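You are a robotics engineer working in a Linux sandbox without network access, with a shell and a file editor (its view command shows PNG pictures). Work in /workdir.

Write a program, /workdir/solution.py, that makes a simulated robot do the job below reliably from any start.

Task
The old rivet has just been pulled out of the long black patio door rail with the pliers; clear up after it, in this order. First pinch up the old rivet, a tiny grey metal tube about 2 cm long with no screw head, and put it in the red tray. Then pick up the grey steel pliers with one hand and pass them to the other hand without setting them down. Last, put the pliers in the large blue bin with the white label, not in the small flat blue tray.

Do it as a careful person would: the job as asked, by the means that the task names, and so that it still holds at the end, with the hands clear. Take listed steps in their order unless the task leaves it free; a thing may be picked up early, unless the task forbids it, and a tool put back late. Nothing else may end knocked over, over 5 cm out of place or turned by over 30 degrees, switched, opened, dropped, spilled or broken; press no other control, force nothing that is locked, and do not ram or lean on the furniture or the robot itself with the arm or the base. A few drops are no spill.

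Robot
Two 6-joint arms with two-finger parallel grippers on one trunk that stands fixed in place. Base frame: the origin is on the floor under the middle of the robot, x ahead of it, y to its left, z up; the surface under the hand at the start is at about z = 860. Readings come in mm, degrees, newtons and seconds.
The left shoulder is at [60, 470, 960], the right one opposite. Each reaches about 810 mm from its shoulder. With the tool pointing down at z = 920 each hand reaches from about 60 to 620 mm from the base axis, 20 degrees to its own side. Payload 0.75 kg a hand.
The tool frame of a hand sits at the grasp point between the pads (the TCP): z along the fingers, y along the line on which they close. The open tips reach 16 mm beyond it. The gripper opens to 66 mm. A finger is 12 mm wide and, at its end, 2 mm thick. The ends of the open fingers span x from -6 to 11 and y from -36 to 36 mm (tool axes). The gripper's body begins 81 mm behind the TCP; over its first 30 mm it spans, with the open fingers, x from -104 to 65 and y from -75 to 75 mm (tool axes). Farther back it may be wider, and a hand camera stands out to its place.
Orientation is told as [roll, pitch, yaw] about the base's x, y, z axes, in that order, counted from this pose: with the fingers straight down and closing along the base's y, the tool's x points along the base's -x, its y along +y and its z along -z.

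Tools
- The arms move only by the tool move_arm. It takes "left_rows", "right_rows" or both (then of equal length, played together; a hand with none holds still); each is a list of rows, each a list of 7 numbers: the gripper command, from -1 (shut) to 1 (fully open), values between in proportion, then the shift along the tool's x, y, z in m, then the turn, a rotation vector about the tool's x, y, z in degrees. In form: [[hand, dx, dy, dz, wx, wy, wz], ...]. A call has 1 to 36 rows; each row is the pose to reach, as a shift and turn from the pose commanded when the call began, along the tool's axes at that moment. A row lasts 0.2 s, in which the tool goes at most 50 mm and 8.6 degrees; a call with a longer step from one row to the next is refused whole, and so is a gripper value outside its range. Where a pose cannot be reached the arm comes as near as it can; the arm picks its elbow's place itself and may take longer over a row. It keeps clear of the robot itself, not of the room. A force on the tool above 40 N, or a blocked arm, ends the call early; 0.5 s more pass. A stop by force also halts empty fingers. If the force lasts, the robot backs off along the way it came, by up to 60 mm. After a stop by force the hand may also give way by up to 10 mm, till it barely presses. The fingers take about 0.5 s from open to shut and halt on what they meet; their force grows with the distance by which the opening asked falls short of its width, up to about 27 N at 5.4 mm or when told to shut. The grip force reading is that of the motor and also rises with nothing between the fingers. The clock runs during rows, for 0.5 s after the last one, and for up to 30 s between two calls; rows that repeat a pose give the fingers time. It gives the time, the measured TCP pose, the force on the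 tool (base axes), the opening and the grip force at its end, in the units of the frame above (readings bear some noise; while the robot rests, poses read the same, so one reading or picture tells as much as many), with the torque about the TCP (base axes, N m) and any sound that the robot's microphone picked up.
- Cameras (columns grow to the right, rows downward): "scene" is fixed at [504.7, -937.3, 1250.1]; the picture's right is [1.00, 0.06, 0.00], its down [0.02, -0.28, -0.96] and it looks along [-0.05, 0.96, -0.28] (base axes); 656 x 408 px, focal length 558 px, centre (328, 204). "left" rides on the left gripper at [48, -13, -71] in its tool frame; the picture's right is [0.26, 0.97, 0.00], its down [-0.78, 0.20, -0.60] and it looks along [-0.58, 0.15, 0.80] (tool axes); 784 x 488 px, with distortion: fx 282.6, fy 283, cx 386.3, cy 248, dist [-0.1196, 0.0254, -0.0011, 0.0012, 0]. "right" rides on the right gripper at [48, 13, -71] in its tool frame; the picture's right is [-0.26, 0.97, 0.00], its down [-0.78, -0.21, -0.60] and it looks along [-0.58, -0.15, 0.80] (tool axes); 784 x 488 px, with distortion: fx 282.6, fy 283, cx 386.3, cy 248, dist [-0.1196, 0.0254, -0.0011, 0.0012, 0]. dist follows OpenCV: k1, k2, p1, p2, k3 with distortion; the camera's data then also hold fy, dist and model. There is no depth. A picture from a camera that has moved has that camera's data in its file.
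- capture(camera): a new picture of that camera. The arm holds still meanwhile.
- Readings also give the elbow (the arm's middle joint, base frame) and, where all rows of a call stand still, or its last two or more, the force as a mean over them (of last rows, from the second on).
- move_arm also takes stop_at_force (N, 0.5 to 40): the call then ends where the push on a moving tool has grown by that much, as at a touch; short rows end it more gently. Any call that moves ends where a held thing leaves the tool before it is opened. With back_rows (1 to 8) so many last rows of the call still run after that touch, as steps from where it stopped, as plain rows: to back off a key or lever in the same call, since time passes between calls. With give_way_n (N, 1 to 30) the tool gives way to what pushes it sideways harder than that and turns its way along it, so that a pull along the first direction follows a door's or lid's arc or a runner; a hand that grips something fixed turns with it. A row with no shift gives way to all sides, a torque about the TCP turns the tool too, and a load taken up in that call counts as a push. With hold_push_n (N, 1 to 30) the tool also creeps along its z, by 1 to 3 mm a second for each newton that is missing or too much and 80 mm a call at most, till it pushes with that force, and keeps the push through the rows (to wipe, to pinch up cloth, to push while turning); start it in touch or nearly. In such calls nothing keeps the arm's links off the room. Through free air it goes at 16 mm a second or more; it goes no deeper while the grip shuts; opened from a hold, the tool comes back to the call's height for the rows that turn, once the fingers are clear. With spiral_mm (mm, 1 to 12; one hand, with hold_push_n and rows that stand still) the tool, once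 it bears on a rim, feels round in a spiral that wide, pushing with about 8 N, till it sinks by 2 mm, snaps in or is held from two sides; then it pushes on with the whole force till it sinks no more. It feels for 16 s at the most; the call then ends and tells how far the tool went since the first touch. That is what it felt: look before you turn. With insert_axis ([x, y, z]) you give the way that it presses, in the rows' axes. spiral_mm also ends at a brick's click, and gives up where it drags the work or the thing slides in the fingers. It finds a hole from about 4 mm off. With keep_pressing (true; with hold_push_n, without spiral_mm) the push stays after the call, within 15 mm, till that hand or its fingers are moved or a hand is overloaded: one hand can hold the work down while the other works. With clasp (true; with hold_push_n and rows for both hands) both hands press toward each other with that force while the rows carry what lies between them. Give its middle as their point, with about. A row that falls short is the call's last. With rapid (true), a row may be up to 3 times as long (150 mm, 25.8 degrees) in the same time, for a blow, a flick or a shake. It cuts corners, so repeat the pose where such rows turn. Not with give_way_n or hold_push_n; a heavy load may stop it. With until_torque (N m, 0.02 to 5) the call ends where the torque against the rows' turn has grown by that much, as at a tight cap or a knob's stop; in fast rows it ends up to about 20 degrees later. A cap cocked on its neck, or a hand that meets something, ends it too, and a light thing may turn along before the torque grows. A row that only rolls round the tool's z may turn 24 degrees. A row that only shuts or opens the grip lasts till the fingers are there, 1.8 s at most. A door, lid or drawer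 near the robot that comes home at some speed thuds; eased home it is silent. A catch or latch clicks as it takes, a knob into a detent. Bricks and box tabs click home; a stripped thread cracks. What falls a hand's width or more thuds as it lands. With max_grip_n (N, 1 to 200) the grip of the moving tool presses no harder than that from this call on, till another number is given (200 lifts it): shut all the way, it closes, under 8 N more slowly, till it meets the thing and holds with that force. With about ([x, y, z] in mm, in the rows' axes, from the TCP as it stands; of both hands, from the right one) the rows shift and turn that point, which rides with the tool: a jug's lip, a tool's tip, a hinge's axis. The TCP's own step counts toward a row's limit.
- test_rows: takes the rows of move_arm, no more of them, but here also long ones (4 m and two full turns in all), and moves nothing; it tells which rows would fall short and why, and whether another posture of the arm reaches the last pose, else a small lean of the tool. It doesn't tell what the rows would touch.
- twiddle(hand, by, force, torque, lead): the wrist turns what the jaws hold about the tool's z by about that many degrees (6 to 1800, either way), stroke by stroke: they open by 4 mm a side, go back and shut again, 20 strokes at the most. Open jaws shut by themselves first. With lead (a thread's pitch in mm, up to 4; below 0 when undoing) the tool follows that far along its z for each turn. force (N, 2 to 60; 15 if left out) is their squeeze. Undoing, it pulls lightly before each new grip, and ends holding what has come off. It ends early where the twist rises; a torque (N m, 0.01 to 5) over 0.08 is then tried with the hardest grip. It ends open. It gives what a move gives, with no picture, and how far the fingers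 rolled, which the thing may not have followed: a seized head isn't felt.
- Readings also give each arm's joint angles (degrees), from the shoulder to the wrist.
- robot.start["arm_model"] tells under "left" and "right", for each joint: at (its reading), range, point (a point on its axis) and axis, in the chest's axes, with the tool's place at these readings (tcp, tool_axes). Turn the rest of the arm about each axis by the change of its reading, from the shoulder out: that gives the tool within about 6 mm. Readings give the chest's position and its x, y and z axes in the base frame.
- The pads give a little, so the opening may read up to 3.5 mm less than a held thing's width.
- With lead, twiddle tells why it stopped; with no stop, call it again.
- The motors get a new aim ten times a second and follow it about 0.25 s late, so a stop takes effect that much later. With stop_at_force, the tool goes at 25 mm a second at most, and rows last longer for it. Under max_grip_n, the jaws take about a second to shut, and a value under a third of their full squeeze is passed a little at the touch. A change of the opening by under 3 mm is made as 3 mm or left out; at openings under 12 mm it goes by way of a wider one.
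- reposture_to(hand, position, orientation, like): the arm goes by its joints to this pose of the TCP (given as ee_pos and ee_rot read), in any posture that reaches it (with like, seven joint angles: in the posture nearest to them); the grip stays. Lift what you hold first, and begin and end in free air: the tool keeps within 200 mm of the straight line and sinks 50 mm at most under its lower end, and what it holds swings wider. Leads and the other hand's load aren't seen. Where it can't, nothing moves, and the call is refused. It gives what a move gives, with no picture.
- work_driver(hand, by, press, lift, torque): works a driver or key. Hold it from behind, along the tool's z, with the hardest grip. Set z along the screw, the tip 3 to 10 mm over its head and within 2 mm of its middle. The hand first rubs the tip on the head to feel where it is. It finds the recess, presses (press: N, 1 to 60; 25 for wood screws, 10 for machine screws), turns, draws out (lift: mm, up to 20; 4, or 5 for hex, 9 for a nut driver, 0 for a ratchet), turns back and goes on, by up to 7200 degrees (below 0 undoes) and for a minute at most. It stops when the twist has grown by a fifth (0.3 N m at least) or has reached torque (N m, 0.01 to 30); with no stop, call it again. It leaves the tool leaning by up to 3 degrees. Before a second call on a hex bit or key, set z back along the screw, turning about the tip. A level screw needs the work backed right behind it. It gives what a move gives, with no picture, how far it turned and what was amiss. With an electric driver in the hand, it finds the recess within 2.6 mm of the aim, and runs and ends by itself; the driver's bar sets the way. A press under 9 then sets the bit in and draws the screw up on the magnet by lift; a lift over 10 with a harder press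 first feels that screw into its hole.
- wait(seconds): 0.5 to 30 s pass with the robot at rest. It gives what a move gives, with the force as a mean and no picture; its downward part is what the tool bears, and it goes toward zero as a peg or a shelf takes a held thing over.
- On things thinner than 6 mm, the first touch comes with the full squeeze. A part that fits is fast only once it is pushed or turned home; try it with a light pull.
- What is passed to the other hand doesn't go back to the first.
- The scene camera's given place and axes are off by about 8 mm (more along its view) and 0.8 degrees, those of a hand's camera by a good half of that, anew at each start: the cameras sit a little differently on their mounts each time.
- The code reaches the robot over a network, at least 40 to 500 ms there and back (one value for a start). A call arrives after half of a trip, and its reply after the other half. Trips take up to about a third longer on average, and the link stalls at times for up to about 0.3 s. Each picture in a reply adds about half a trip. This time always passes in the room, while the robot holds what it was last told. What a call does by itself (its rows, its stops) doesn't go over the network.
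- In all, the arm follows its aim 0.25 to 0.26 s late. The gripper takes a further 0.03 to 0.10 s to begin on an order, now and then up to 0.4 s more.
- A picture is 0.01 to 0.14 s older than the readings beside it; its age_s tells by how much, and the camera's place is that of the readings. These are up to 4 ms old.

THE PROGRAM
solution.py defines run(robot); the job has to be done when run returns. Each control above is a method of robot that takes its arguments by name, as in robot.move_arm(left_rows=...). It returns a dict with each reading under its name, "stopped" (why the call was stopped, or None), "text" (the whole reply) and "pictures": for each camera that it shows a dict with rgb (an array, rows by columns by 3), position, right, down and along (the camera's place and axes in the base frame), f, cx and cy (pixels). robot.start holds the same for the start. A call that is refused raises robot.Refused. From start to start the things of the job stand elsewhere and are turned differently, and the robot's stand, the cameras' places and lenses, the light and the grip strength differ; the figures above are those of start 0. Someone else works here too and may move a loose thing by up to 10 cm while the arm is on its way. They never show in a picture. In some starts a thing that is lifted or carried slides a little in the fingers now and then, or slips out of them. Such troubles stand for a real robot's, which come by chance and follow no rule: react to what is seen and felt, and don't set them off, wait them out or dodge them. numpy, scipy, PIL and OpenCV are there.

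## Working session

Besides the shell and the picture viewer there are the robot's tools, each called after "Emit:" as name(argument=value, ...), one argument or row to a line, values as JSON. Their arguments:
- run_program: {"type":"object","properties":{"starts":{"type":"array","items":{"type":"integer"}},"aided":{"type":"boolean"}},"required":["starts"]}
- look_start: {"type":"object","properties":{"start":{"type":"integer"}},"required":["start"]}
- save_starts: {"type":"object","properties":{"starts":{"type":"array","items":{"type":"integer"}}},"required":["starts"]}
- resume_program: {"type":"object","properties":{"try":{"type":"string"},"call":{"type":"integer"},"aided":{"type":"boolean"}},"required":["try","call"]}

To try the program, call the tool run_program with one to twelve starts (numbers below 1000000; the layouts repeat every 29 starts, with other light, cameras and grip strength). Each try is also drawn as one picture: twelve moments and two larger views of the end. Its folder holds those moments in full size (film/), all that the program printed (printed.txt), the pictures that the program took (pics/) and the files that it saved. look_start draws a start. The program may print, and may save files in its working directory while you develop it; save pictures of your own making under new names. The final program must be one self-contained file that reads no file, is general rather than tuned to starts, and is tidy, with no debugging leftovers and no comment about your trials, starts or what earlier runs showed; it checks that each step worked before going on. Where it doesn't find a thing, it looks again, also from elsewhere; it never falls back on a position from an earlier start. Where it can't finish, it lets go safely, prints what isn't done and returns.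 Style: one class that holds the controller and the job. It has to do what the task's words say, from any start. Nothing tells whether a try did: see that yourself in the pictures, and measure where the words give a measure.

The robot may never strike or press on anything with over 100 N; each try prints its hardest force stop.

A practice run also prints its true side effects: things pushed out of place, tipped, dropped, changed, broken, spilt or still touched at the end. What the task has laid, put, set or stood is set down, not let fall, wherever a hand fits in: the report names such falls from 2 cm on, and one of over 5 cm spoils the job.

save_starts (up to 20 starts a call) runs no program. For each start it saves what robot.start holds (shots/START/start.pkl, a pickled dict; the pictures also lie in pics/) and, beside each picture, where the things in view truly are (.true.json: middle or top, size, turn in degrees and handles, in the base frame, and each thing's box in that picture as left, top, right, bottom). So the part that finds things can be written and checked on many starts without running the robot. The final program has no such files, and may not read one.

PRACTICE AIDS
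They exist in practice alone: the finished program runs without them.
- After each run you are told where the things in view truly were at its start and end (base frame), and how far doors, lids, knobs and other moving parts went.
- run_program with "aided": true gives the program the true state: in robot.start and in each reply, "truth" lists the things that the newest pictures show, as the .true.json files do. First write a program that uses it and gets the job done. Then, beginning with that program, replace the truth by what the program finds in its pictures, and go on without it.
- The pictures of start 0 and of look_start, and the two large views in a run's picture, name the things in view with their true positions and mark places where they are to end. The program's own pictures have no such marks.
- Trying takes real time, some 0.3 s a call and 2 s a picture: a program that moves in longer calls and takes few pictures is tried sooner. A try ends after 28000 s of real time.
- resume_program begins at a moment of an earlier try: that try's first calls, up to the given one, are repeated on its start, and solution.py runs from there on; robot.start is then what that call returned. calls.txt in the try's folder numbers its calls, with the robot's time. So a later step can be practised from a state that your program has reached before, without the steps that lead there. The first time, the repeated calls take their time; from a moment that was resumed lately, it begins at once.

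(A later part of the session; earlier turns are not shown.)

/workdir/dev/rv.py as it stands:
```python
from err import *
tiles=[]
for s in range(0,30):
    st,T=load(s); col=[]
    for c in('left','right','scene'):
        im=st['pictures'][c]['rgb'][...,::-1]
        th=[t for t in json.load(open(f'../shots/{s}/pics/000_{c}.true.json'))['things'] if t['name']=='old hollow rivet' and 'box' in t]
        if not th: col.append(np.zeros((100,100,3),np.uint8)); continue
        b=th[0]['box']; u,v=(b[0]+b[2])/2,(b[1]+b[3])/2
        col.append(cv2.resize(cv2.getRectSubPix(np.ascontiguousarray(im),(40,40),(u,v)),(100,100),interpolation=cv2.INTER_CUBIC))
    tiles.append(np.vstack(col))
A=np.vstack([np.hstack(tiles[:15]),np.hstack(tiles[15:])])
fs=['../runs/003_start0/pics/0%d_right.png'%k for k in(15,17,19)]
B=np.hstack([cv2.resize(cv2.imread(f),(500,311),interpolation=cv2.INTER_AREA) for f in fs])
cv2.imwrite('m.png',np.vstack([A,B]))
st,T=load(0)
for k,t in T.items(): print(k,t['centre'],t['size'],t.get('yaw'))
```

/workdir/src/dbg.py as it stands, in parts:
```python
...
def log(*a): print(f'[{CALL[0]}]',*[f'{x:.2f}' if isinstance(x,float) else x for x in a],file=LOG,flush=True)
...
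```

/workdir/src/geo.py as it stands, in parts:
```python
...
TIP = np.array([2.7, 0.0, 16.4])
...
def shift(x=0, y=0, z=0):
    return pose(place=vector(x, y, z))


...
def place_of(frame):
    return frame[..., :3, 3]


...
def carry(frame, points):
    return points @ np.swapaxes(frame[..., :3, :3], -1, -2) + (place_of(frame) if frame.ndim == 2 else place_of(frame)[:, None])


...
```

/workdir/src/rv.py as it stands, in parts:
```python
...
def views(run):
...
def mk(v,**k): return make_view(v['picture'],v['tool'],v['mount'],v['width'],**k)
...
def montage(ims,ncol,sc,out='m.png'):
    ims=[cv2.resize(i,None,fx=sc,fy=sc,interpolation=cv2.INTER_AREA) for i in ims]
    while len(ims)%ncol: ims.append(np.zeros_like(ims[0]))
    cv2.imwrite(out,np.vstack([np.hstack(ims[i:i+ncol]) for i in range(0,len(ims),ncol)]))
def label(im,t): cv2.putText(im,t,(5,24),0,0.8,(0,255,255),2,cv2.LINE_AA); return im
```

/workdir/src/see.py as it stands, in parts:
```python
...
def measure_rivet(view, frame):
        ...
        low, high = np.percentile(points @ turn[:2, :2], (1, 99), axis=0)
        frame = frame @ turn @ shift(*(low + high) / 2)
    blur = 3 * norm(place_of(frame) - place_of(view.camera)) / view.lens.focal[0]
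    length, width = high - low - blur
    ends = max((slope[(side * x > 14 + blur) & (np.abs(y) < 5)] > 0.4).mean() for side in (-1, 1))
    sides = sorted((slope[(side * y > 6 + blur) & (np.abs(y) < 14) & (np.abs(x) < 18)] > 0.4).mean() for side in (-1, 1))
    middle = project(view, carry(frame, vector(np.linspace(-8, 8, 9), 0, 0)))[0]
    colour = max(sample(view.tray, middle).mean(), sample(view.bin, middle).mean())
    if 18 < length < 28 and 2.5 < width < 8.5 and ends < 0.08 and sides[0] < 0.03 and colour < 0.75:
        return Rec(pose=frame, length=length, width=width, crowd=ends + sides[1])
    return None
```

Emit:
run_program(
  starts=[0,7,17,19],
  aided=true,
)

```text
start 0: the program ran to its end; ended at 207 s after 86 calls; force stops 0; side effects: none; picture: runs/009_start0/film.png
truly, at the start (base frame, mm): old hollow rivet middle [370.0, -30.0, 862.0], turned -90.0 degrees; red scrap tray middle [428.0, -235.0, 875.0], turned 95.0 degrees; slip-joint pliers middle [610.0, -294.0, 866.0], turned -165.0 degrees; blue roller bin middle [510.0, -7.0, 890.0], turned 151.0 degrees; old slotted screw middle [379.0, 154.0, 898.0], turned 0.0 degrees; worn door roller middle [369.0, 192.0, 896.0], turned -91.0 degrees; worn wheel at the rail's vice end middle [359.0, 213.0, 897.0], turned to 0.0 degrees (shut 0.0, open 360.0); driver chuck middle [353.0, -328.0, 885.0], turned to -0.0 degrees (shut 0.0, open 360.0); torque collar middle [352.0, -356.0, 885.0], turned to 80.0 degrees (shut 0.0, open 240.0); direction switch middle [319.0, -406.0, 885.0], slid to 14.0 (shut 0.0, open 14.0); driver trigger middle [389.0, -394.0, 885.0], slid to -0.0 (shut 0.0, open 8.0); cordless driver middle [399.0, -420.0, 885.0], turned 86.0 degrees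; deck board offcut middle [388.0, 334.0, 872.0], turned -90.0 degrees; orange front battery latch middle [493.0, -398.0, 885.0], turned to -0.0 degrees (shut 0.0, open 7.0); orange-latched battery middle [483.0, -426.0, 885.0], turned 86.0 degrees
truly, at the end (base frame, mm): old hollow rivet middle [427.0, -235.0, 866.0], turned -60.0 degrees; red scrap tray middle [429.0, -235.0, 875.0], turned 95.0 degrees; slip-joint pliers middle [519.0, 74.0, 869.0], turned 97.0 degrees; blue roller bin middle [527.0, 66.0, 890.0], turned 152.0 degrees; direction switch middle [319.0, -406.0, 885.0], slid to 14.0 (shut 0.0, open 14.0); torque collar middle [352.0, -356.0, 885.0], turned to 80.0 degrees (shut 0.0, open 240.0); driver chuck middle [353.0, -328.0, 885.0], turned to -0.0 degrees (shut 0.0, open 360.0); cordless driver middle [399.0, -420.0, 885.0], turned 86.0 degrees; driver trigger middle [389.0, -394.0, 885.0], slid to -0.0 (shut 0.0, open 8.0); deck board offcut middle [388.0, 334.0, 872.0], turned -90.0 degrees; worn door roller middle [369.0, 192.0, 896.0], turned -91.0 degrees; old slotted screw middle [379.0, 154.0, 898.0], turned 0.0 degrees; patio door rail middle [379.0, 570.0, 898.0], turned -90.0 degrees; orange front battery latch middle [493.0, -398.0, 885.0], turned to -0.0 degrees (shut 0.0, open 7.0); orange-latched battery middle [483.0, -426.0, 885.0], turned 86.0 degrees
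truly, parts that move: worn wheel at the rail's vice end turns from 0 (shut) to 360 (open) degrees: 0 at the start, 0 to 0 on the way, 0 at the end; driver chuck turns from 0 (shut) to 360 (open) degrees: -0 at the start, -0 to -0 on the way, -0 at the end; torque collar turns from 0 (shut) to 240 (open) degrees: 80 at the start, 80 to 80 on the way, 80 at the end; direction switch slides from 0 (shut) to 14 (open) mm: 14 at the start, 14 to 14 on the way, 14 at the end; driver trigger slides from 0 (shut) to 8 (open) mm: -0 at the start, -0 to -0 on the way, -0 at the end; orange front battery latch turns from 0 (shut) to 7 (open) degrees: -0 at the start, -0 to -0 on the way, -0 at the end; nylon roller wheel turns from 0 (shut) to 360 (open) degrees: -0 at the start, -0 to -0 on the way, -0 at the end; pliers handle turns from 0 (shut) to 26 (open) degrees: 11 at the start, -0 to 11.8 on the way, -0 at the end

start 7: the program ran to its end; ended at 185 s after 71 calls; force stops 0; side effects: none; picture: runs/009_start7/film.png
truly, at the start (base frame, mm): old hollow rivet middle [420.0, -80.0, 862.0], turned -90.0 degrees; red scrap tray middle [544.0, -230.0, 875.0], turned -85.0 degrees; slip-joint pliers middle [619.0, -357.0, 866.0], turned 9.0 degrees; blue roller bin middle [580.0, 0.0, 890.0], turned -90.0 degrees; old slotted screw middle [429.0, 104.0, 898.0], turned 0.0 degrees; worn door roller middle [419.0, 142.0, 896.0], turned -91.0 degrees; worn wheel at the rail's vice end middle [409.0, 163.0, 897.0], turned to 0.0 degrees (shut 0.0, open 360.0); driver chuck middle [403.0, -378.0, 885.0], turned to -0.0 degrees (shut 0.0, open 360.0); torque collar middle [402.0, -406.0, 885.0], turned to 80.0 degrees (shut 0.0, open 240.0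); direction switch middle [369.0, -456.0, 885.0], slid to 14.0 (shut 0.0, open 14.0); driver trigger middle [439.0, -444.0, 885.0], slid to -0.0 (shut 0.0, open 8.0); deck board offcut middle [438.0, 284.0, 872.0], turned -90.0 degrees; cordless driver middle [449.0, -470.0, 885.0], turned 86.0 degrees; pliers handle middle [628.0, -332.0, 864.0], turned to 11.0 degrees (shut 0.0, open 26.0); orange-latched battery middle [533.0, -476.0, 885.0], turned 86.0 degrees
truly, at the end (base frame, mm): old hollow rivet middle [420.0, -80.0, 862.0], turned -90.0 degrees; red scrap tray middle [544.0, -230.0, 875.0], turned -85.0 degrees; slip-joint pliers middle [619.0, -357.0, 866.0], turned 9.0 degrees; blue roller bin middle [580.0, 0.0, 890.0], turned -90.0 degrees; driver chuck middle [403.0, -378.0, 885.0], turned to -0.0 degrees (shut 0.0, open 360.0); torque collar middle [402.0, -406.0, 885.0], turned to 80.0 degrees (shut 0.0, open 240.0); direction switch middle [369.0, -456.0, 885.0], slid to 14.0 (shut 0.0, open 14.0); driver trigger middle [439.0, -444.0, 885.0], slid to -0.0 (shut 0.0, open 8.0); cordless driver middle [449.0, -470.0, 885.0], turned 86.0 degrees; deck board offcut middle [438.0, 284.0, 872.0], turned -90.0 degrees; patio door rail middle [429.0, 520.0, 898.0], turned -90.0 degrees; worn wheel at the rail's vice end middle [409.0, 163.0, 897.0], turned to 0.0 degrees (shut 0.0, open 360.0); worn door roller middle [419.0, 142.0, 896.0], turned -91.0 degrees; orange front battery latch middle [543.0, -448.0, 885.0], turned to -0.0 degrees (shut 0.0, open 7.0); old slotted screw middle [429.0, 104.0, 898.0], turned 0.0 degrees; orange-latched battery middle [533.0, -476.0, 885.0], turned 86.0 degrees
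truly, parts that move: worn wheel at the rail's vice end turns from 0 (shut) to 360 (open) degrees: 0 at the start, 0 to 0 on the way, 0 at the end; driver chuck turns from 0 (shut) to 360 (open) degrees: -0 at the start, -0 to -0 on the way, -0 at the end; torque collar turns from 0 (shut) to 240 (open) degrees: 80 at the start, 80 to 80 on the way, 80 at the end; direction switch slides from 0 (shut) to 14 (open) mm: 14 at the start, 14 to 14 on the way, 14 at the end; driver trigger slides from 0 (shut) to 8 (open) mm: -0 at the start, -0 to -0 on the way, -0 at the end; pliers handle turns from 0 (shut) to 26 (open) degrees: 11 at the start, 11 to 11 on the way, 11 at the end; nylon roller wheel turns from 0 (shut) to 360 (open) degrees: -0 at the start, -0 to -0 on the way, -0 at the end; orange front battery latch turns from 0 (shut) to 7 (open) degrees: -0 at the start, -0 to -0 on the way, -0 at the end
Not done: put the rivet in the red tray, pass the pliers to the other hand, put the pliers in the blue bin (the rivet could not be put in the tray).

start 17: the program crashed; ended at 1722 s after 470 calls; force stops 11, the hardest at 40 N; side effects: rail was pushed out of place; scrap tray was pushed out of place; bin steel was pushed out of place; pliers is still touched; pliers jaw is still touched; picture: runs/009_start17/film.png
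truly, at the start (base frame, mm): old hollow rivet middle [370.0, 70.0, 862.0], turned -90.0 degrees; red scrap tray middle [468.0, -73.0, 875.0], turned -8.0 degrees; slip-joint pliers middle [680.0, -104.0, 866.0], turned 135.0 degrees; blue roller bin middle [545.0, 172.0, 890.0], turned 93.0 degrees; driver chuck middle [353.0, -229.0, 885.0], turned to -0.0 degrees (shut 0.0, open 360.0); old slotted screw middle [379.0, 254.0, 898.0], turned 0.0 degrees; torque collar middle [351.0, -256.0, 885.0], turned to 80.0 degrees (shut 0.0, open 240.0); worn wheel at the rail's vice end middle [360.0, 313.0, 897.0], turned to 0.0 degrees (shut 0.0, open 360.0); direction switch middle [319.0, -306.0, 885.0], slid to 14.0 (shut 0.0, open 14.0); driver trigger middle [389.0, -294.0, 885.0], slid to -0.0 (shut 0.0, open 8.0); cordless driver middle [399.0, -320.0, 885.0], turned 86.0 degrees; orange front battery latch middle [493.0, -298.0, 885.0], turned to -0.0 degrees (shut 0.0, open 7.0); orange-latched battery middle [483.0, -326.0, 885.0], turned 86.0 degrees; deck board offcut middle [388.0, 434.0, 872.0], turned -90.0 degrees; pliers handle middle [655.0, -112.0, 864.0], turned to 11.0 degrees (shut 0.0, open 26.0)
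truly, at the end (base frame, mm): old hollow rivet middle [516.0, 133.0, 866.0], turned 26.0 degrees; red scrap tray middle [469.0, 113.0, 875.0], turned -63.0 degrees; slip-joint pliers middle [326.0, 214.0, 955.0], turned 135.0 degrees; blue roller bin middle [623.0, 376.0, 898.0], turned 32.0 degrees; pliers handle middle [309.0, 209.0, 953.0], turned to -0.0 degrees (shut 0.0, open 26.0); old slotted screw middle [410.0, 309.0, 898.0], turned 3.0 degrees; worn door roller middle [400.0, 347.0, 896.0], turned -88.0 degrees; worn wheel at the rail's vice end middle [389.0, 367.0, 897.0], turned to -0.0 degrees (shut 0.0, open 360.0); deck board offcut middle [390.0, 441.0, 872.0], turned -86.0 degrees; direction switch middle [319.0, -306.0, 885.0], slid to 14.0 (shut 0.0, open 14.0); cordless driver middle [399.0, -320.0, 885.0], turned 86.0 degrees; torque collar middle [351.0, -256.0, 885.0], turned to 80.0 degrees (shut 0.0, open 240.0); driver trigger middle [389.0, -294.0, 885.0], slid to -0.0 (shut 0.0, open 8.0); driver chuck middle [353.0, -229.0, 885.0], turned to -0.0 degrees (shut 0.0, open 360.0); orange rear battery latch middle [489.0, -354.0, 885.0], turned to -0.0 degrees (shut 0.0, open 7.0); orange-latched battery middle [483.0, -326.0, 885.0], turned 86.0 degrees
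truly, parts that move: driver chuck turns from 0 (shut) to 360 (open) degrees: -0 at the start, -0 to -0 on the way, -0 at the end; torque collar turns from 0 (shut) to 240 (open) degrees: 80 at the start, 80 to 80 on the way, 80 at the end; worn wheel at the rail's vice end turns from 0 (shut) to 360 (open) degrees: 0 at the start, 0 to 0 on the way, -0 at the end; direction switch slides from 0 (shut) to 14 (open) mm: 14 at the start, 14 to 14 on the way, 14 at the end; driver trigger slides from 0 (shut) to 8 (open) mm: -0 at the start, -0 to -0 on the way, -0 at the end; orange front battery latch turns from 0 (shut) to 7 (open) degrees: -0 at the start, -0 to -0 on the way, -0 at the end; pliers handle turns from 0 (shut) to 26 (open) degrees: 11 at the start, 0 to 26 on the way, -0 at the end; nylon roller wheel turns from 0 (shut) to 360 (open) degrees: -0 at the start, -0 to -0 on the way, -0 at the end
Not done: put the pliers in the blue bin (the bin was not found).
Traceback (most recent call last):
  File "solution.py", line 1228, in run
    try: j.run()
         ~~~~~^^
  File "solution.py", line 1170, in run
    self.put_down(hand)
    ~~~~~~~~~~~~~^^^^^^
  File "solution.py", line 1222, in g
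    r=f(self,*a,**k); log('<<',name,*([self.width(a[0])] if name in('seize','stowing') else []),*([brief(x) for x in r] if isinstance(r,tuple) else [brief(r)]),*([turn_of(pose(a[0].tilt))] if name=='level' else [])); return r
  File "solution.py", line 978, in put_down
    self.touch(hand, shift(z=8) @ tools[best])
    ~~~~~~~~~~^^^^^^^^^^^^^^^^^^^^^^^^^^^^^^^^
  File "solution.py", line 1222, in g
    r=f(self,*a,**k); log('<<',name,*([self.width(a[0])] if name in('seize','stowing') else []),*([brief(x) for x in r] if isinstance(r,tuple) else [brief(r)]),*([turn_of(pose(a[0].tilt))] if name=='level' else [])); return r
  File "solution.py", line 743, in touch
    return self.send(hand, [shift(z=-press) @ forward(hand.chain, self.joints(hand) + hand.sag)] * 2)
           ~~~~~~~~~^^^^^^^^^^^^^^^^^^^^^^^^^^^^^^^^^^^^^^^^^^^^^^^^^^^^^^^^^^^^^^^^^^^^^^^^^^^^^^^^^
  File "solution.py", line 648, in send
    self.state = self.robot.move_arm(**{hand.name + '_rows': rows.tolist()}, **options)
                 ~~~~~~~~~~~~~~~~~~~^^^^^^^^^^^^^^^^^^^^^^^^^^^^^^^^^^^^^^^^^^^^^^^^^^^
  File "solution.py", line 1189, in f
    rep=getattr(s.r,n)(**k); CALL[0]+=1; s.keep(rep)
Refused: row 1 steps farther than a row can; nothing moved

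start 19: the program ran to its end; ended at 226 s after 93 calls; force stops 0; side effects: none; picture: runs/009_start19/film.png
truly, at the start (base frame, mm): old hollow rivet middle [420.0, -30.0, 862.0], turned -90.0 degrees; red scrap tray middle [492.0, -251.0, 875.0], turned 84.0 degrees; slip-joint pliers middle [695.0, -92.0, 866.0], turned -149.0 degrees; blue roller bin middle [590.0, 123.0, 890.0], turned -162.0 degrees; old slotted screw middle [429.0, 154.0, 898.0], turned 0.0 degrees; driver chuck middle [403.0, -329.0, 885.0], turned to -0.0 degrees (shut 0.0, open 360.0); worn door roller middle [419.0, 192.0, 896.0], turned -91.0 degrees; worn wheel at the rail's vice end middle [409.0, 213.0, 897.0], turned to 0.0 degrees (shut 0.0, open 360.0); torque collar middle [401.0, -356.0, 885.0], turned to 80.0 degrees (shut 0.0, open 240.0); direction switch middle [369.0, -406.0, 885.0], slid to 14.0 (shut 0.0, open 14.0); driver trigger middle [439.0, -394.0, 885.0], slid to -0.0 (shut 0.0, open 8.0); cordless driver middle [449.0, -420.0, 885.0], turned 86.0 degrees; orange front battery latch middle [543.0, -398.0, 885.0], turned to -0.0 degrees (shut 0.0, open 7.0); deck board offcut middle [438.0, 334.0, 872.0], turned -90.0 degrees; orange-latched battery middle [533.0, -426.0, 885.0], turned 86.0 degrees
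truly, at the end (base frame, mm): old hollow rivet middle [420.0, -30.0, 862.0], turned -90.0 degrees; red scrap tray middle [492.0, -251.0, 875.0], turned 84.0 degrees; slip-joint pliers middle [695.0, -92.0, 866.0], turned -149.0 degrees; blue roller bin middle [590.0, 123.0, 890.0], turned -162.0 degrees; direction switch middle [369.0, -406.0, 885.0], slid to 14.0 (shut 0.0, open 14.0); torque collar middle [401.0, -356.0, 885.0], turned to 80.0 degrees (shut 0.0, open 240.0); driver chuck middle [403.0, -329.0, 885.0], turned to -0.0 degrees (shut 0.0, open 360.0); cordless driver middle [449.0, -420.0, 885.0], turned 86.0 degrees; driver trigger middle [439.0, -394.0, 885.0], slid to -0.0 (shut 0.0, open 8.0); worn wheel at the rail's vice end middle [409.0, 213.0, 897.0], turned to 0.0 degrees (shut 0.0, open 360.0); deck board offcut middle [438.0, 334.0, 872.0], turned -90.0 degrees; worn door roller middle [419.0, 192.0, 896.0], turned -91.0 degrees; old slotted screw middle [429.0, 154.0, 898.0], turned 0.0 degrees; patio door rail middle [429.0, 570.0, 898.0], turned -90.0 degrees; orange front battery latch middle [543.0, -398.0, 885.0], turned to -0.0 degrees (shut 0.0, open 7.0); orange-latched battery middle [533.0, -426.0, 885.0], turned 86.0 degrees
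truly, parts that move: driver chuck turns from 0 (shut) to 360 (open) degrees: -0 at the start, -0 to -0 on the way, -0 at the end; worn wheel at the rail's vice end turns from 0 (shut) to 360 (open) degrees: 0 at the start, 0 to 0 on the way, 0 at the end; torque collar turns from 0 (shut) to 240 (open) degrees: 80 at the start, 80 to 80 on the way, 80 at the end; direction switch slides from 0 (shut) to 14 (open) mm: 14 at the start, 14 to 14 on the way, 14 at the end; driver trigger slides from 0 (shut) to 8 (open) mm: -0 at the start, -0 to -0 on the way, -0 at the end; orange front battery latch turns from 0 (shut) to 7 (open) degrees: -0 at the start, -0 to -0 on the way, -0 at the end; pliers handle turns from 0 (shut) to 26 (open) degrees: 11 at the start, 11 to 11 on the way, 11 at the end; nylon roller wheel turns from 0 (shut) to 360 (open) degrees: -0 at the start, -0 to -0 on the way, -0 at the end
Not done: put the rivet in the red tray, pass the pliers to the other hand, put the pliers in the blue bin (the rivet could not be put in the tray).
```

```bash
cd /workdir/runs; cat > /workdir/src/lg.sh <<'EOF'
#!/bin/bash
# lg.sh run [from to]
grep -v "move \|miss\|find_box [a-z]* None\|<< level" /workdir/runs/$1/log.txt | awk -v a=${2:-0} -v b=${3:-9999} '{n=substr($1,2)+0; if(n>=a&&n<=b)print}' | sed 's/  */ /g; s/hinge=0.00 //; s/pose=//g; s/\[ /[/g' | cut -c1-${W:-200}
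EOF
chmod +x /workdir/src/lg.sh; /workdir/src/lg.sh 009_start7 0 22; tail -1 009_start7/log.txt; echo; /workdir/src/lg.sh 009_start19 0 22;  tail -1 009_start19/log.txt
```

```text
[0] find_pliers None
[0] find_box tray {<[556.3 -233.9 864. ] [0.1 1.7 95.6]> shown=1.00 fit=1.00 score=0.95}
[0] find_box bin {<[588.6 5.3 864.2] [-0.4 -0.2 91. ]> shown=0.44 fit=0.92 score=0.34}
[0] find_pliers {<[702.7 -345.1 859.5] [0.6 0.2 3.5]> hinge=10.78 shown=1.00 fit=0.82 score=0.42}
[0] >> locate_rivet right False
[3] find_box tray {<[554.7 -228. 861. ] [-0.6 0.1 95.5]> shown=0.80 fit=0.96 score=0.82}
[3] find_box bin {<[586.2 4.8 861.2] [-0.7 -0.3 90.8]> shown=0.64 fit=0.87 score=0.49}
[3] find_rivets [{<[424.3 -76.9 862.5] [0. 0. -0.8]> length=24.31 width=3.85 crowd=0.00 score=0.61}]
[3] << locate_rivet <[424.3 -76.9 860. ] [0. 0. -0.8]>
[3] << rivet_grasp {tool=<[2.7 0. 16.4] [180. 0. 180.]> cost=0.06}
[3] << rivet_drop {tool=<[555.3 -226.8 880.5] [-180. 0. -153.8]> cost=0.00}
[3] << rivet_grasp {tool=<[-6.8 3.4 18.7] [168. -15. 0.]> cost=2.32}
[3] << rivet_drop {tool=<[530. -195.6 881.2] [-180. 45. 125.2]> cost=11393.42}
[3] >> pinch_rivet right <[424.3 -76.9 860. ] [0. 0. -0.8]>
[3] << rivet_grasp {tool=<[2.7 0. 16.4] [180. 0. 180.]> cost=0.06}
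[7] find_rivets []
[7] << pinch_rivet False
[7] >> locate_rivet right False
[10] find_box tray {<[553.7 -228.2 857.7] [-0.7 -0.2 95.5]> shown=0.87 fit=0.99 score=0.85}
[10] find_box bin {<[583.7 4.4 857.3] [-0.2 0.2 90.9]> shown=0.76 fit=0.89 score=0.67}
[10] find_rivets [{<[421.9 -78.3 862.5] [0. 0. -1.1]> length=23.80 width=4.99 crowd=0.00 score=0.64}]
[10] << locate_rivet <[421.9 -78.3 860. ] [0. 0. -1.1]>
[10] << rivet_grasp {tool=<[2.7 0. 16.4] [180. 0. 180.]> cost=0.06}
[10] << rivet_drop {tool=<[554. -227.9 877.8] [-180. 0. -153.9]> cost=0.00}
[10] << rivet_grasp {tool=<[-6.8 3.4 18.7] [168. -15. 0.]> cost=2.30}
[10] << rivet_drop {tool=<[528.7 -196.6 878.5] [180. 45. 125.1]> cost=11362.28}
[10] >> pinch_rivet right <[421.9 -78.3 860. ] [0. 0. -1.1]>
[10] << rivet_grasp {tool=<[2.7 0. 16.4] [180. 0. 180.]> cost=0.06}
[13] find_rivets []
[13] << pinch_rivet False
[13] >> locate_rivet right False
[16] find_box bin {<[583.6 3.7 856.8] [-0.2 0.3 90.7]> shown=0.75 fit=0.88 score=0.66}
[16] find_box tray {<[550.2 -229.1 854.2] [0.1 -0.2 95.2]> shown=0.88 fit=0.98 score=0.81}
[16] find_rivets [{<[421. -77.1 862.5] [0. 0. 0.]> length=23.79 width=5.31 crowd=0.00 score=0.61}]
[16] << locate_rivet <[421. -77.1 860. ] [0. 0. 0.]>
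[16] << rivet_grasp {tool=<[2.7 0. 16.4] [180. 0. 180.]> cost=0.06}
[16] << rivet_drop {tool=<[552.6 -227.9 875.6] [-180. 0. -153.8]> cost=0.00}
[16] << rivet_grasp {tool=<[-6.8 3.4 18.7] [168. -15. 0.]> cost=2.16}
[16] << rivet_drop {tool=<[527.4 -196.6 876.2] [-180. 45. 125.1]> cost=11059.76}
[16] >> pinch_rivet right <[421. -77.1 860. ] [0. 0. 0.]>
[16] << rivet_grasp {tool=<[2.7 0. 16.4] [180. 0. 180.]> cost=0.06}
[20] find_rivets []
[20] << pinch_rivet False
[20] >> locate_rivet right False
[71] mounts 0.76 [ 49.2 -14.2 -76.5] 0.85 [ 44.6   9.8 -66. ] t 185.20

[0] find_box bin {<[604.7 142.8 865. ] [2.5 -1.8 18.9]> shown=1.00 fit=0.88 score=0.79}
[0] find_pliers None
[0] find_box tray {<[471.9 -242.3 844.3] [5.2 -2.7 80.6]> shown=1.00 fit=0.98 score=0.80}
[0] find_pliers {<[667.6 -137.8 868.6] [-0.1 0.8 -158.2]> hinge=11.62 shown=1.00 fit=0.97 score=0.36}
[0] >> locate_rivet right False
[3] find_box tray {<[482.8 -260.6 861.7] [-0.4 0.1 80.8]> shown=0.49 fit=0.93 score=0.46}
[3] find_box bin {<[598.2 112.1 866.5] [0.3 -0.8 15.4]> shown=1.00 fit=0.93 score=0.82}
[3] find_rivets [{<[420.3 -31.2 862.5] [0. 0. -6.3]> length=25.25 width=5.77 crowd=0.00 score=0.55}]
[3] << locate_rivet <[420.3 -31.2 860. ] [0. 0. -6.3]>
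[3] << rivet_grasp {tool=<[2.7 0. 16.4] [180. 0. 180.]> cost=0.07}
[3] << rivet_drop {tool=<[484.1 -258.8 881.6] [-180. 0. -153.5]> cost=0.00}
[3] << rivet_grasp {tool=<[-1.6 1.1 18.7] [-176. 15. -180.]> cost=0.54}
[3] << rivet_drop {tool=<[461.8 -225.7 882.2] [180. 45. 120.]> cost=9827.31}
[3] >> pinch_rivet right <[420.3 -31.2 860. ] [0. 0. -6.3]>
[3] << rivet_grasp {tool=<[2.7 0. 16.4] [180. 0. 180.]> cost=0.07}
[9] find_rivets []
[9] << pinch_rivet False
[9] >> locate_rivet right False
[12] find_box tray {<[483. -259.2 859.7] [-0.4 -0.3 81.2]> shown=0.44 fit=0.92 score=0.38}
[12] find_box bin {<[597. 113.5 863.5] [0.1 -0.5 15.7]> shown=1.00 fit=0.91 score=0.88}
[12] find_rivets [{<[418.6 -31.4 862.5] [0. 0. -4.8]> length=25.14 width=4.68 crowd=0.00 score=0.62}]
[12] << locate_rivet <[418.6 -31.4 860. ] [0. 0. -4.8]>
[12] << rivet_grasp {tool=<[2.7 0. 16.4] [180. 0. 180.]> cost=0.07}
[12] << rivet_drop {tool=<[484. -258.8 881.2] [-180. 0. -153.5]> cost=0.00}
[12] << rivet_grasp {tool=<[-1.6 1.1 18.7] [-176. 15. -180.]> cost=0.54}
[12] << rivet_drop {tool=<[461.7 -225.6 881.9] [180. 45. 120.]> cost=9784.87}
[12] >> pinch_rivet right <[418.6 -31.4 860. ] [0. 0. -4.8]>
[12] << rivet_grasp {tool=<[2.7 0. 16.4] [180. 0. 180.]> cost=0.07}
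[17] find_rivets []
[17] << pinch_rivet False
[17] >> locate_rivet right False
[20] find_box tray {<[481.7 -260. 859.3] [-0.1 -0.2 81.2]> shown=0.44 fit=0.91 score=0.39}
[20] find_box bin {<[596.7 113.2 862.3] [0. -0.3 15.7]> shown=1.00 fit=0.91 score=0.91}
[20] find_rivets [{<[418.2 -32.1 862.5] [0. 0. -4.9]> length=25.07 width=4.61 crowd=0.00 score=0.57}]
[20] << locate_rivet <[418.2 -32.1 860. ] [0. 0. -4.9]>
[20] << rivet_grasp {tool=<[2.7 0. 16.4] [180. 0. 180.]> cost=0.07}
[20] << rivet_drop {tool=<[483.8 -259.3 881.2] [-180. 0. -153.6]> cost=0.00}
[20] << rivet_grasp {tool=<[-1.6 1.1 18.7] [-176. 15. -180.]> cost=0.54}
[20] << rivet_drop {tool=<[461.5 -226.1 881.8] [180. 45. 120.]> cost=9892.99}
[20] >> pinch_rivet right <[418.2 -32.1 860. ] [0. 0. -4.9]>
[20] << rivet_grasp {tool=<[2.7 0. 16.4] [180. 0. 180.]> cost=0.07}
[93] mounts 0.78 [ 46.3 -10.1 -73.4] 0.80 [ 42.8  17.5 -65.4] t 226.00
```

```bash
cd /workdir/runs; W=170 /workdir/src/lg.sh 009_start17 0 125 | grep -v "find_box\|rivet_drop\|rivet_grasp" | head -90
```

```text
[0] find_pliers None
[0] find_pliers None
[0] >> locate_rivet right False
[3] find_rivets [{<[379. 67.4 862.5] [0. 0. 8.8]> length=19.53 width=7.48 crowd=0.00 score=0.48}]
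[3] << locate_rivet <[379. 67.4 860. ] [0. 0. 8.8]>
[3] >> pinch_rivet right <[379. 67.4 860. ] [0. 0. 8.8]>
[7] find_rivets [{<[371. 71.2 862.5] [0. 0. 177.2]> length=25.54 width=4.42 crowd=0.00 score=0.69}]
[9] find_rivets [{<[371.4 71.5 862.5] [0. 0. -3.]> length=26.52 width=4.74 crowd=0.00 score=0.65}]
[12] << touch True
[13] << seize 3.40 True
[13] << pinch_rivet True
[13] >> bring right tray (130, 60)
[21] << bring True
[22] >> locate_rivet right True
[25] speck_in_tray True
[25] << locate_rivet <[469. -74.1 860.4] [-0. -0. 169.4]>
[25] >> locate_box left bin
[28] << locate_box view
[28] >> locate_pliers right
[31] find_pliers None
[31] find_pliers None
[34] find_pliers None
[34] find_pliers None
[37] find_pliers None
[39] find_pliers {<[650.7 -64.2 862.5] [0.2 0. 126.3]> hinge=11.89 shown=0.46 fit=0.98 score=0.17}
[39] << locate_pliers {<[650.7 -64.2 862.5] [0.2 0. 126.3]> hinge=11.89 shown=0.46 fit=0.98 score=0.17}
[39] << pliers_grasp {final=True x=-76.00 side=1.00 tool=<[0.1 7.7 18.2] [-152. 10. -180.]> opening=24.00 cost=5.53}
[39] << pliers_grasp {final=False x=10.00 side=0.00 tool=<[12.5 2.3 13. ] [-172. -40. -180.]> opening=54.00 cost=6256.50}
[39] << stowing 66.10 {held=<[33.7 -0. 7.4] [180. 0. -0.]> tool=<[514.3 210.7 880.5] [180. -0. 151.7]> fall=6.00 cost=0.73}
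[39] << stowing 65.50 {held=<[27.8 -0. -10.8] [180. 36. 0.]> tool=<[517.8 167. 887.2] [160.5 39.5 -145.7]> fall=13.92 cost=4594.85}
[39] >> grasp_pliers right {<[650.7 -64.2 862.5] [0.2 0. 126.3]> hinge=11.89 shown=0.46 fit=0.98 score=0.17} {final=True x=-76.00 side=1.00 tool=<[0.1 7.7 18.2] [-152. 10
[42] find_pliers {<[642.3 -63.7 868.5] [-0.5 -1.2 125.6]> hinge=10.95 shown=0.99 fit=0.91 score=0.33}
[44] find_pliers {<[642.2 -66.1 869.9] [-0.8 -1.2 125.2]> hinge=10.62 shown=0.84 fit=0.73 score=0.27}
[49] << touch True
[50] << seize 7.40 True
[50] << grasp_pliers True
[51] STOP stopped in row 7 (right hand): the held thing left the tool; the commanded pose is now the measured one | right joints allow a turn about the tool's z of: [260.
[51] >> locate_pliers right
[54] find_pliers {<[667.8 -57.7 863.6] [0.1 -0.7 125.2]> hinge=4.27 shown=0.91 fit=0.93 score=0.30}
[54] << locate_pliers {<[667.8 -57.7 863.6] [0.1 -0.7 125.2]> hinge=4.27 shown=0.91 fit=0.93 score=0.30}
[54] << pliers_grasp {final=False x=-115.00 side=1.00 tool=<[8.3 8.7 16.4] [-148. -25. -180.]> opening=24.00 cost=15.08}
[54] << pliers_grasp {final=False x=10.00 side=0.00 tool=<[12.5 2.3 13. ] [-172. -40. -180.]> opening=54.00 cost=8981.03}
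[54] << stowing 66.10 {held=<[33.7 -0. 7.4] [180. 0. -0.]> tool=<[514.3 210.7 880.5] [180. -0. 151.7]> fall=6.00 cost=0.73}
[54] << stowing 66.10 {held=<[27.8 -0. -10.8] [180. 36. 0.]> tool=<[517.8 167. 887.2] [160.5 39.5 -145.7]> fall=13.92 cost=4773.95}
[54] >> grasp_pliers right {<[667.8 -57.7 863.6] [0.1 -0.7 125.2]> hinge=4.27 shown=0.91 fit=0.93 score=0.30} {final=False x=-115.00 side=1.00 tool=<[8.3 8.7 16.4] [-148.
[57] find_pliers {<[661. -58.2 865.2] [-1. -0.6 125.6]> hinge=3.14 shown=1.00 fit=0.88 score=0.45}
[59] find_pliers {<[660.7 -59.2 866.7] [-1.1 -1. 125.9]> hinge=3.19 shown=0.73 fit=0.84 score=0.33}
[66] << touch True
[67] << seize 6.10 True
[67] << grasp_pliers True
[67] >> draw_nearer right
[68] STOP stopped in row 5 (right hand): the held thing left the tool; the commanded pose is now the measured one | right joints allow a turn about the tool's z of: [260.
[70] << draw_nearer None
[70] >> locate_pliers right
[73] find_pliers {<[660.1 -60.4 861.8] [0.3 -0.3 141.9]> hinge=1.61 shown=0.85 fit=0.93 score=0.32}
[73] << locate_pliers {<[660.1 -60.4 861.8] [0.3 -0.3 141.9]> hinge=1.61 shown=0.85 fit=0.93 score=0.32}
[73] << pliers_grasp {final=True x=-100.00 side=1.00 tool=<[5.8 8.7 18. ] [148. 35. 0.]> opening=24.00 cost=16.57}
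[73] << pliers_grasp {final=False x=10.00 side=0.00 tool=<[12.6 -1.1 11.5] [176. -40. 180.]> opening=54.00 cost=7868.26}
[73] << stowing 66.10 {held=<[33.7 -0. 7.4] [180. 0. -0.]> tool=<[514.3 210.7 880.5] [180. -0. 151.7]> fall=6.00 cost=0.73}
[73] << stowing 65.50 {held=<[27.8 -0. -10.8] [180. 36. 0.]> tool=<[517.8 167. 887.2] [160.5 39.5 -145.7]> fall=13.92 cost=4542.63}
[73] >> grasp_pliers right {<[660.1 -60.4 861.8] [0.3 -0.3 141.9]> hinge=1.61 shown=0.85 fit=0.93 score=0.32} {final=True x=-100.00 side=1.00 tool=<[5.8 8.7 18. ] [148. 3
[76] find_pliers {<[655. -61.1 864.6] [0. -1. 141.8]> hinge=1.84 shown=0.70 fit=0.96 score=0.30}
[78] find_pliers {<[653.9 -61.8 866.5] [-0.3 -1.1 142.1]> hinge=1.78 shown=0.66 fit=0.97 score=0.26}
[83] << touch True
[85] << seize 23.40 False
[85] << grasp_pliers False
[85] >> locate_pliers right
[88] find_pliers {<[652.7 -56.9 865.1] [-0.7 -0.9 158.5]> hinge=0.81 shown=1.00 fit=0.89 score=0.39}
[88] << locate_pliers {<[652.7 -56.9 865.1] [-0.7 -0.9 158.5]> hinge=0.81 shown=1.00 fit=0.89 score=0.39}
[88] << pliers_grasp {final=True x=-76.00 side=1.00 tool=<[5.8 8.7 18. ] [148. 35. 0.]> opening=24.00 cost=13.93}
[88] << pliers_grasp {final=False x=10.00 side=0.00 tool=<[12.5 -2.3 13. ] [172. -40. 180.]> opening=54.00 cost=6922.15}
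[88] << stowing 66.10 {held=<[33.7 -0. 7.4] [180. 0. -0.]> tool=<[514.3 210.7 880.5] [180. -0. 151.7]> fall=6.00 cost=0.73}
[88] << stowing 65.90 {held=<[27.8 -0. -10.8] [180. 36. 0.]> tool=<[517.8 167. 887.2] [160.5 39.5 -145.7]> fall=13.92 cost=4542.63}
[88] >> grasp_pliers right {<[652.7 -56.9 865.1] [-0.7 -0.9 158.5]> hinge=0.81 shown=1.00 fit=0.89 score=0.39} {final=True x=-76.00 side=1.00 tool=<[5.8 8.7 18. ] [148. 3
[91] find_pliers {<[651.1 -59. 868.2] [-1.5 -1.4 158.8]> hinge=0.77 shown=0.77 fit=0.94 score=0.31}
[93] find_pliers {<[650.2 -59. 869.6] [-1.7 -1.5 159.1]> hinge=0.65 shown=0.68 fit=0.94 score=0.30}
[99] << touch True
[100] << seize 7.60 True
[100] << grasp_pliers True
[101] STOP stopped in row 6 (right hand): the held thing left the tool; the commanded pose is now the measured one | right joints allow a turn about the tool's z of: [120
[101] >> locate_pliers right
[104] find_pliers {<[648.2 -62.2 865.5] [-0.8 -0.5 -177.8]> hinge=0.48 shown=1.00 fit=0.91 score=0.32}
[104] << locate_pliers {<[648.2 -62.2 865.5] [-0.8 -0.5 -177.8]> hinge=0.48 shown=1.00 fit=0.91 score=0.32}
[104] << pliers_grasp {final=False x=10.00 side=0.00 tool=<[7.2 1.1 15.5] [176. 35. -0.]> opening=54.00 cost=12.04}
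[104] << pliers_grasp {final=True x=-76.00 side=-1.00 tool=<[11. -8.7 13.8] [148. -40. 180.]> opening=24.00 cost=13952.16}
[104] << stowing 66.10 {held=<[33.7 -0. 7.4] [180. 0. -0.]> tool=<[514.3 210.7 880.5] [180. -0. 151.7]> fall=6.00 cost=0.73}
[104] << stowing 65.90 {held=<[27.8 -0. -10.8] [180. 36. 0.]> tool=<[517.8 167. 887.2] [160.5 39.5 -145.7]> fall=13.92 cost=4542.63}
[104] >> grasp_pliers right {<[648.2 -62.2 865.5] [-0.8 -0.5 -177.8]> hinge=0.48 shown=1.00 fit=0.91 score=0.32} {final=False x=10.00 side=0.00 tool=<[7.2 1.1 15.5] [176.
[110] find_pliers {<[643.9 -66.1 864.3] [-0.9 -0.4 -178. ]> hinge=0.09 shown=1.00 fit=0.88 score=0.46}
[112] find_pliers {<[644.5 -66. 864.9] [-1. -0.3 -178. ]> hinge=0.10 shown=1.00 fit=0.76 score=0.46}
```

```bash
cd /workdir/runs; W=130 /workdir/src/lg.sh 009_start17 112 470 | grep  "STOP\|>> [bpsd]\|seize\|<< [bpsd][rat][isoa][nsw][g_]\|<< locate_p\|pliers_grasp {final=True" | grep -v "cost=[0-9]\{4\}" | head -70; grep -m1 "STOP.*left the tool" 009_start17/log.txt;  grep -m2 "STOP" 009_start17/log.txt | wc; cd ../src; cat > t10.py <<'EOF'
from rv import *
ims=[]
for run,ns in (('009_start7',(3,4)),('009_start19',(3,4))):
    V=views(run)
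    for v in [V[3],V[5]]:
        im=np.ascontiguousarray(v['picture']['rgb'][...,::-1]); ims.append(label(cv2.resize(im[60:260,280:520],None,fx=1.6,fy=1.6),run[4:]+' '+v['name']))
montage(ims,4,1)
EOF
python3 t10.py
```

```text
[119] << seize 28.10 True
[119] >> draw_nearer right
[122] << draw_nearer None
[125] << locate_pliers {<[603.3 -156.2 864.9] [0.1 0.1 -174.8]> hinge=0.31 shown=1.00 fit=0.95 score=0.43}
[125] << pliers_grasp {final=True x=-76.00 side=1.00 tool=<[10.5 1.1 12.1] [-176. -30. -180.]> opening=24.00 cost=1.92}
[138] << seize 6.50 True
[139] >> pass_pliers right {final=True x=-76.00 side=1.00 tool=<[10.5 1.1 12.1] [-176. -30. -180.]> opening=24.00 cost=1.92}
[140] STOP stopped in row 5 (right hand): the force on the tool passed its limit at 40 N (the readings are from after the stop); t
[176] STOP stopped in row 6 (left hand): the force on the tool passed its limit at 40 N (the readings are from after the stop); th
[207] STOP stopped in row 26 (left hand): the arm was blocked; the commanded pose is now the measured one | left joints allow a tu
[209] STOP stopped in row 7 (left hand): the arm was blocked; the commanded pose is now the measured one | left hand out of reach,
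[210] STOP stopped in row 7 (left hand): the arm was blocked; the commanded pose is now the measured one | left joints allow a tur
[211] STOP stopped in row 5 (left hand): the arm was blocked (hand on something outside); the commanded pose is now the measured o
[212] STOP stopped in row 5 (left hand): the arm was blocked (hand on something outside); the commanded pose is now the measured o
[214] STOP stopped in row 5 (left hand): the arm was blocked; the commanded pose is now the measured one | left hand out of reach,
[216] STOP stopped in row 5 (left hand): the arm was blocked (hand on something outside); the commanded pose is now the measured o
[217] STOP stopped in row 7 (left hand): the arm was blocked (hand on something outside); the commanded pose is now the measured o
[218] STOP stopped in row 6 (left hand): the arm was blocked (hand on the other arm); the commanded pose is now the measured one |
[220] STOP stopped in row 5 (left hand): the arm was blocked (hand on something outside); the commanded pose is now the measured o
[223] STOP stopped in row 5 (left hand): the arm was blocked; the commanded pose is now the measured one | left hand out of reach,
[226] STOP stopped in row 5 (left hand): the arm was blocked (hand on the other arm); the commanded pose is now the measured one |
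[227] STOP stopped in row 6 (left hand): the force on the tool passed its limit at 40 N (the readings are from after the stop) (ha
[227] << pass_pliers False
[227] >> put_down right
[228] STOP stopped in row 5 (left hand): the force on the tool passed its limit at 40 N (the readings are from after the stop) (ha
[229] STOP stopped in row 5 (left hand): the force on the tool passed its limit at 40 N (the readings are from after the stop) (ha
[230] STOP stopped in row 5 (left hand): the force on the tool passed its limit at 40 N (the readings are from after the stop) (ha
[234] STOP stopped in row 16 (right hand): the force on the tool passed its limit at 40 N (the readings are from after the stop) (
[240] << locate_pliers {<[474.1 -151.6 864. ] [-0.1 -0.4 -135.3]> hinge=0.32 shown=0.54 fit=0.89 score=0.29}
[240] << pliers_grasp {final=True x=-76.00 side=-1.00 tool=<[1.6 -2.3 15.6] [-172. 15. 0.]> opening=24.00 cost=1.50}
[240] << pliers_grasp {final=True x=-76.00 side=-1.00 tool=<[-3.4 -8.7 18.7] [148. 25. 180.]> opening=24.00 cost=18.72}
[253] << seize 6.50 True
[254] >> pass_pliers right {final=True x=-76.00 side=-1.00 tool=<[1.6 -2.3 15.6] [-172. 15. 0.]> opening=24.00 cost=1.50}
[269] << seize 24.50 True
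[271] << pass_pliers True
[271] >> stow_pliers left
[271] >> bring left bin (150, 110, 80)
[298] STOP stopped in row 16 (left hand): the force on the tool passed its limit at 40 N (the readings are from after the stop) (h
[395] STOP stopped in row 10 (left hand): the force on the tool passed its limit at 40 N (the readings are from after the stop); t
[426] STOP stopped in row 5 (right hand): the force on the tool passed its limit at 40 N (the readings are from after the stop); t
[434] STOP stopped in row 5 (right hand): the force on the tool passed its limit at 40 N (the readings are from after the stop); t
[454] >> put_down left
[51] STOP stopped in row 7 (right hand): the held thing left the tool; the commanded pose is now the measured one | right joints allow a turn about the tool's z of: [260.0, -90.0] stopped in row 7 (right hand): the held thing left the tool; the commanded pose is now the measured one
      2     110     568
```

View /workdir/src/m.png

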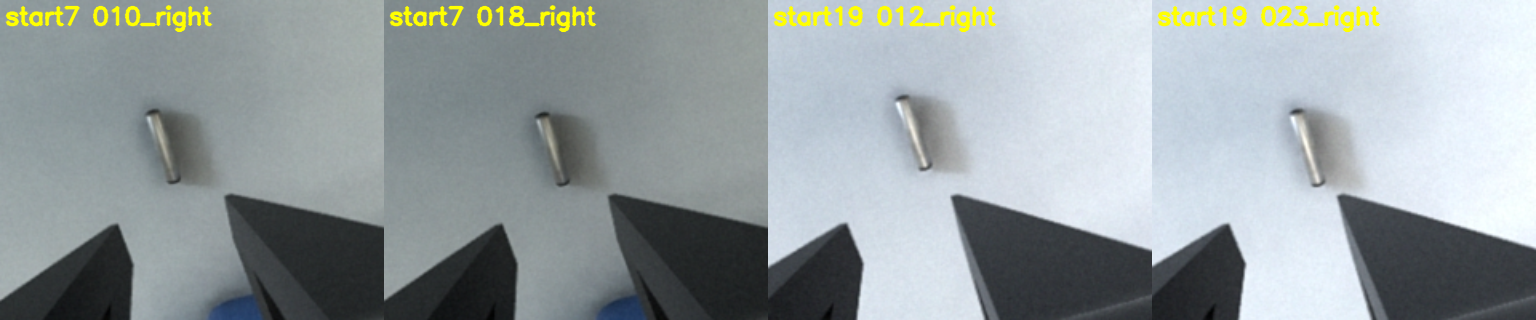

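```bash
cd /workdir/src; cat > t11.py <<'EOF'
from rv import *
src=open('see.py').read().replace("    if 18 < length < 28","    print('   ',place_of(frame),'L %.1f W %.1f ends %.2f sides %.2f %.2f col %.2f'%(length,width,ends,*sides,colour))\n    if 18 < length < 28")
G={}; exec(src,G)
for run in ('009_start7','009_start19','009_start17','009_start0'):
    V=views(run)
    for v in V[2:5]:
        t=v['truth']['old hollow rivet']['centre']; print(run,v['name'],t,'tip',carry(v['tool'],TIP))
        G['find_rivets'](mk(v),shift(t[0],t[1],860),45)
EOF
python3 t11.py; grep "^\[13[89]\]\|^\[14[0-3]\]" ../runs/009_start17/log.txt | grep "move\|miss\|STOP\|meet" | cut -c1-330
```

```text
009_start7 004_right [420.0, -80.0, 862.0] tip [ 363.3  -57.8 1023.7]
    [426.5 -76.8 862.5] L 24.3 W 3.8 ends 0.00 sides 0.00 0.00 col 0.00
009_start7 010_right [420.0, -80.0, 862.0] tip [423.8 -76.  915. ]
    [422.5 -75.7 862.5] L 24.2 W 10.2 ends 0.03 sides 0.00 0.00 col 0.00
009_start7 014_right [420.0, -80.0, 862.0] tip [ 387.   -90.4 1013.1]
    [424.1 -77.4 862.5] L 23.8 W 5.0 ends 0.00 sides 0.00 0.00 col 0.00
009_start19 004_right [420.0, -30.0, 862.0] tip [ 353.2  -45.  1021.6]
    [421.7 -31.7 862.5] L 25.6 W 5.4 ends 0.00 sides 0.00 0.00 col 0.00
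009_start19 012_right [420.0, -30.0, 862.0] tip [422.4 -29.5 922.6]
    [419.3 -26.2 862.5] L 21.7 W 9.2 ends 0.19 sides 0.00 0.00 col 0.00
009_start19 016_right [420.0, -30.0, 862.0] tip [ 373.9  -35.9 1008.3]
    [420.2 -30.6 862.5] L 25.1 W 4.7 ends 0.00 sides 0.00 0.00 col 0.00
009_start17 004_right [370.0, 70.0, 862.0] tip [ 365.   -49.1 1023.6]
    [381.2  70.8 862.5] L 20.0 W 7.5 ends 0.00 sides 0.00 0.00 col 0.00
009_start17 009_right [370.0, 70.0, 862.0] tip [365.8  62.8 914.5]
    [371.   71.2 862.5] L 25.5 W 4.4 ends 0.00 sides 0.00 0.00 col 0.00
009_start17 012_right [370.0, 70.0, 862.0] tip [367.5  71.  879.4]
    [371.4  71.5 862.5] L 26.5 W 4.7 ends 0.00 sides 0.00 0.00 col 0.00
009_start0 004_right [370.0, -30.0, 862.0] tip [ 360.5  -47.4 1024.7]
    [379.3 -21.8 862.5] L 23.7 W 3.9 ends 0.00 sides 0.00 0.00 col 0.00
    [412.  -16.  862.5] L 28.2 W 9.7 ends 0.79 sides 0.00 0.47 col 0.00
    [401.2 -44.9 862.5] L 28.3 W 9.8 ends 0.18 sides 0.02 0.48 col 0.04
009_start0 008_right [370.0, -30.0, 862.0] tip [361.4 -20.1 919.3]
    [371.2 -22.7 862.5] L 24.2 W 4.4 ends 0.00 sides 0.00 0.00 col 0.00
009_start0 013_right [370.0, -30.0, 862.0] tip [367.7 -22.1 879.4]
    [370.8 -21.8 862.5] L 24.9 W 6.8 ends 0.00 sides 0.00 0.00 col 0.00
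[138]     move r t 303.10 [669.3, -164.9, 877.5] [-9.0, 30.3, 174.7] F [23.8, 13.3, 6.7] w 66.10 6.50 g 32.50  
[139]     move r t 307.20 [666.3, -166.6, 973.1] [-10.1, 31.9, 174.9] F [10.5, 5.8, 0.1] w 66.10 6.50 g 32.40  
[139]       miss [-2.7 -1.4 -9.1] q [  29   54   24   -9   69 -147]
[139] << meeting <[ 450.6  -37.9 1064.9] [ 160.5   68.5 -110.6]>
[140]     move r t 308.90 [656.0, -160.3, 958.9] [-12.6, 28.3, 172.7] F [-30.4, -16.7, -8.5] w 66.10 6.50 g 33.10 stopped in row 5 (right hand): the force on the tool passed its limit at 40 N (the readings are from after the stop); the commanded pose is now the measured one 
[140] STOP stopped in row 5 (right hand): the force on the tool passed its limit at 40 N (the readings are from after the stop); the commanded pose is now the measured one | right joints allow a turn about the tool's z of: [320.0, -30.0] stops so far: 1, the hardest at 40 N stopped in row 5 (right hand): the force on the tool pa
[140]       miss [ 216.2 -135.  -111.4] q [ 32  23  84  81  56 -91]
[141]     move l t 314.90 [651.2, -55.2, 935.6] [-74.7, 22.7, 63.1] F [2.3, -0.4, 11.1] w 66.10 6.50 g 0.00  ['left hand out of reach, approached as far as the arm can: row 25 (row 25: joint 2 at its end (1 is at the shoulder); short by 18.0 mm and 4.0 degrees)']
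[141]       miss [51.4 61.1 93.2] q [ 47  87  11 -52   1 180]
[142]     move l t 316.00 [650.4, -56.2, 935.0] [-74.2, 22.0, 63.0] F [-3.3, 9.7, 13.7] w 66.10 6.50 g 0.00  ['left hand out of reach, approached as far as the arm can: row 2 (row 2: joint 2 at its end (1 is at the shoulder); short by 10.0 mm and 1.0 degrees)']
[143]     move l t 323.70 [643.4, -62.5, 934.0] [-74.6, 25.6, 62.9] F [2.4, 2.2, 14.9] w 66.10 6.50 g 0.10  ['left hand out of reach, approached as far as the arm can: row 35 (row 35: joint 2, 6 at its end (1 is at the shoulder); short by 2.0 mm and 4.0 degrees)']
```

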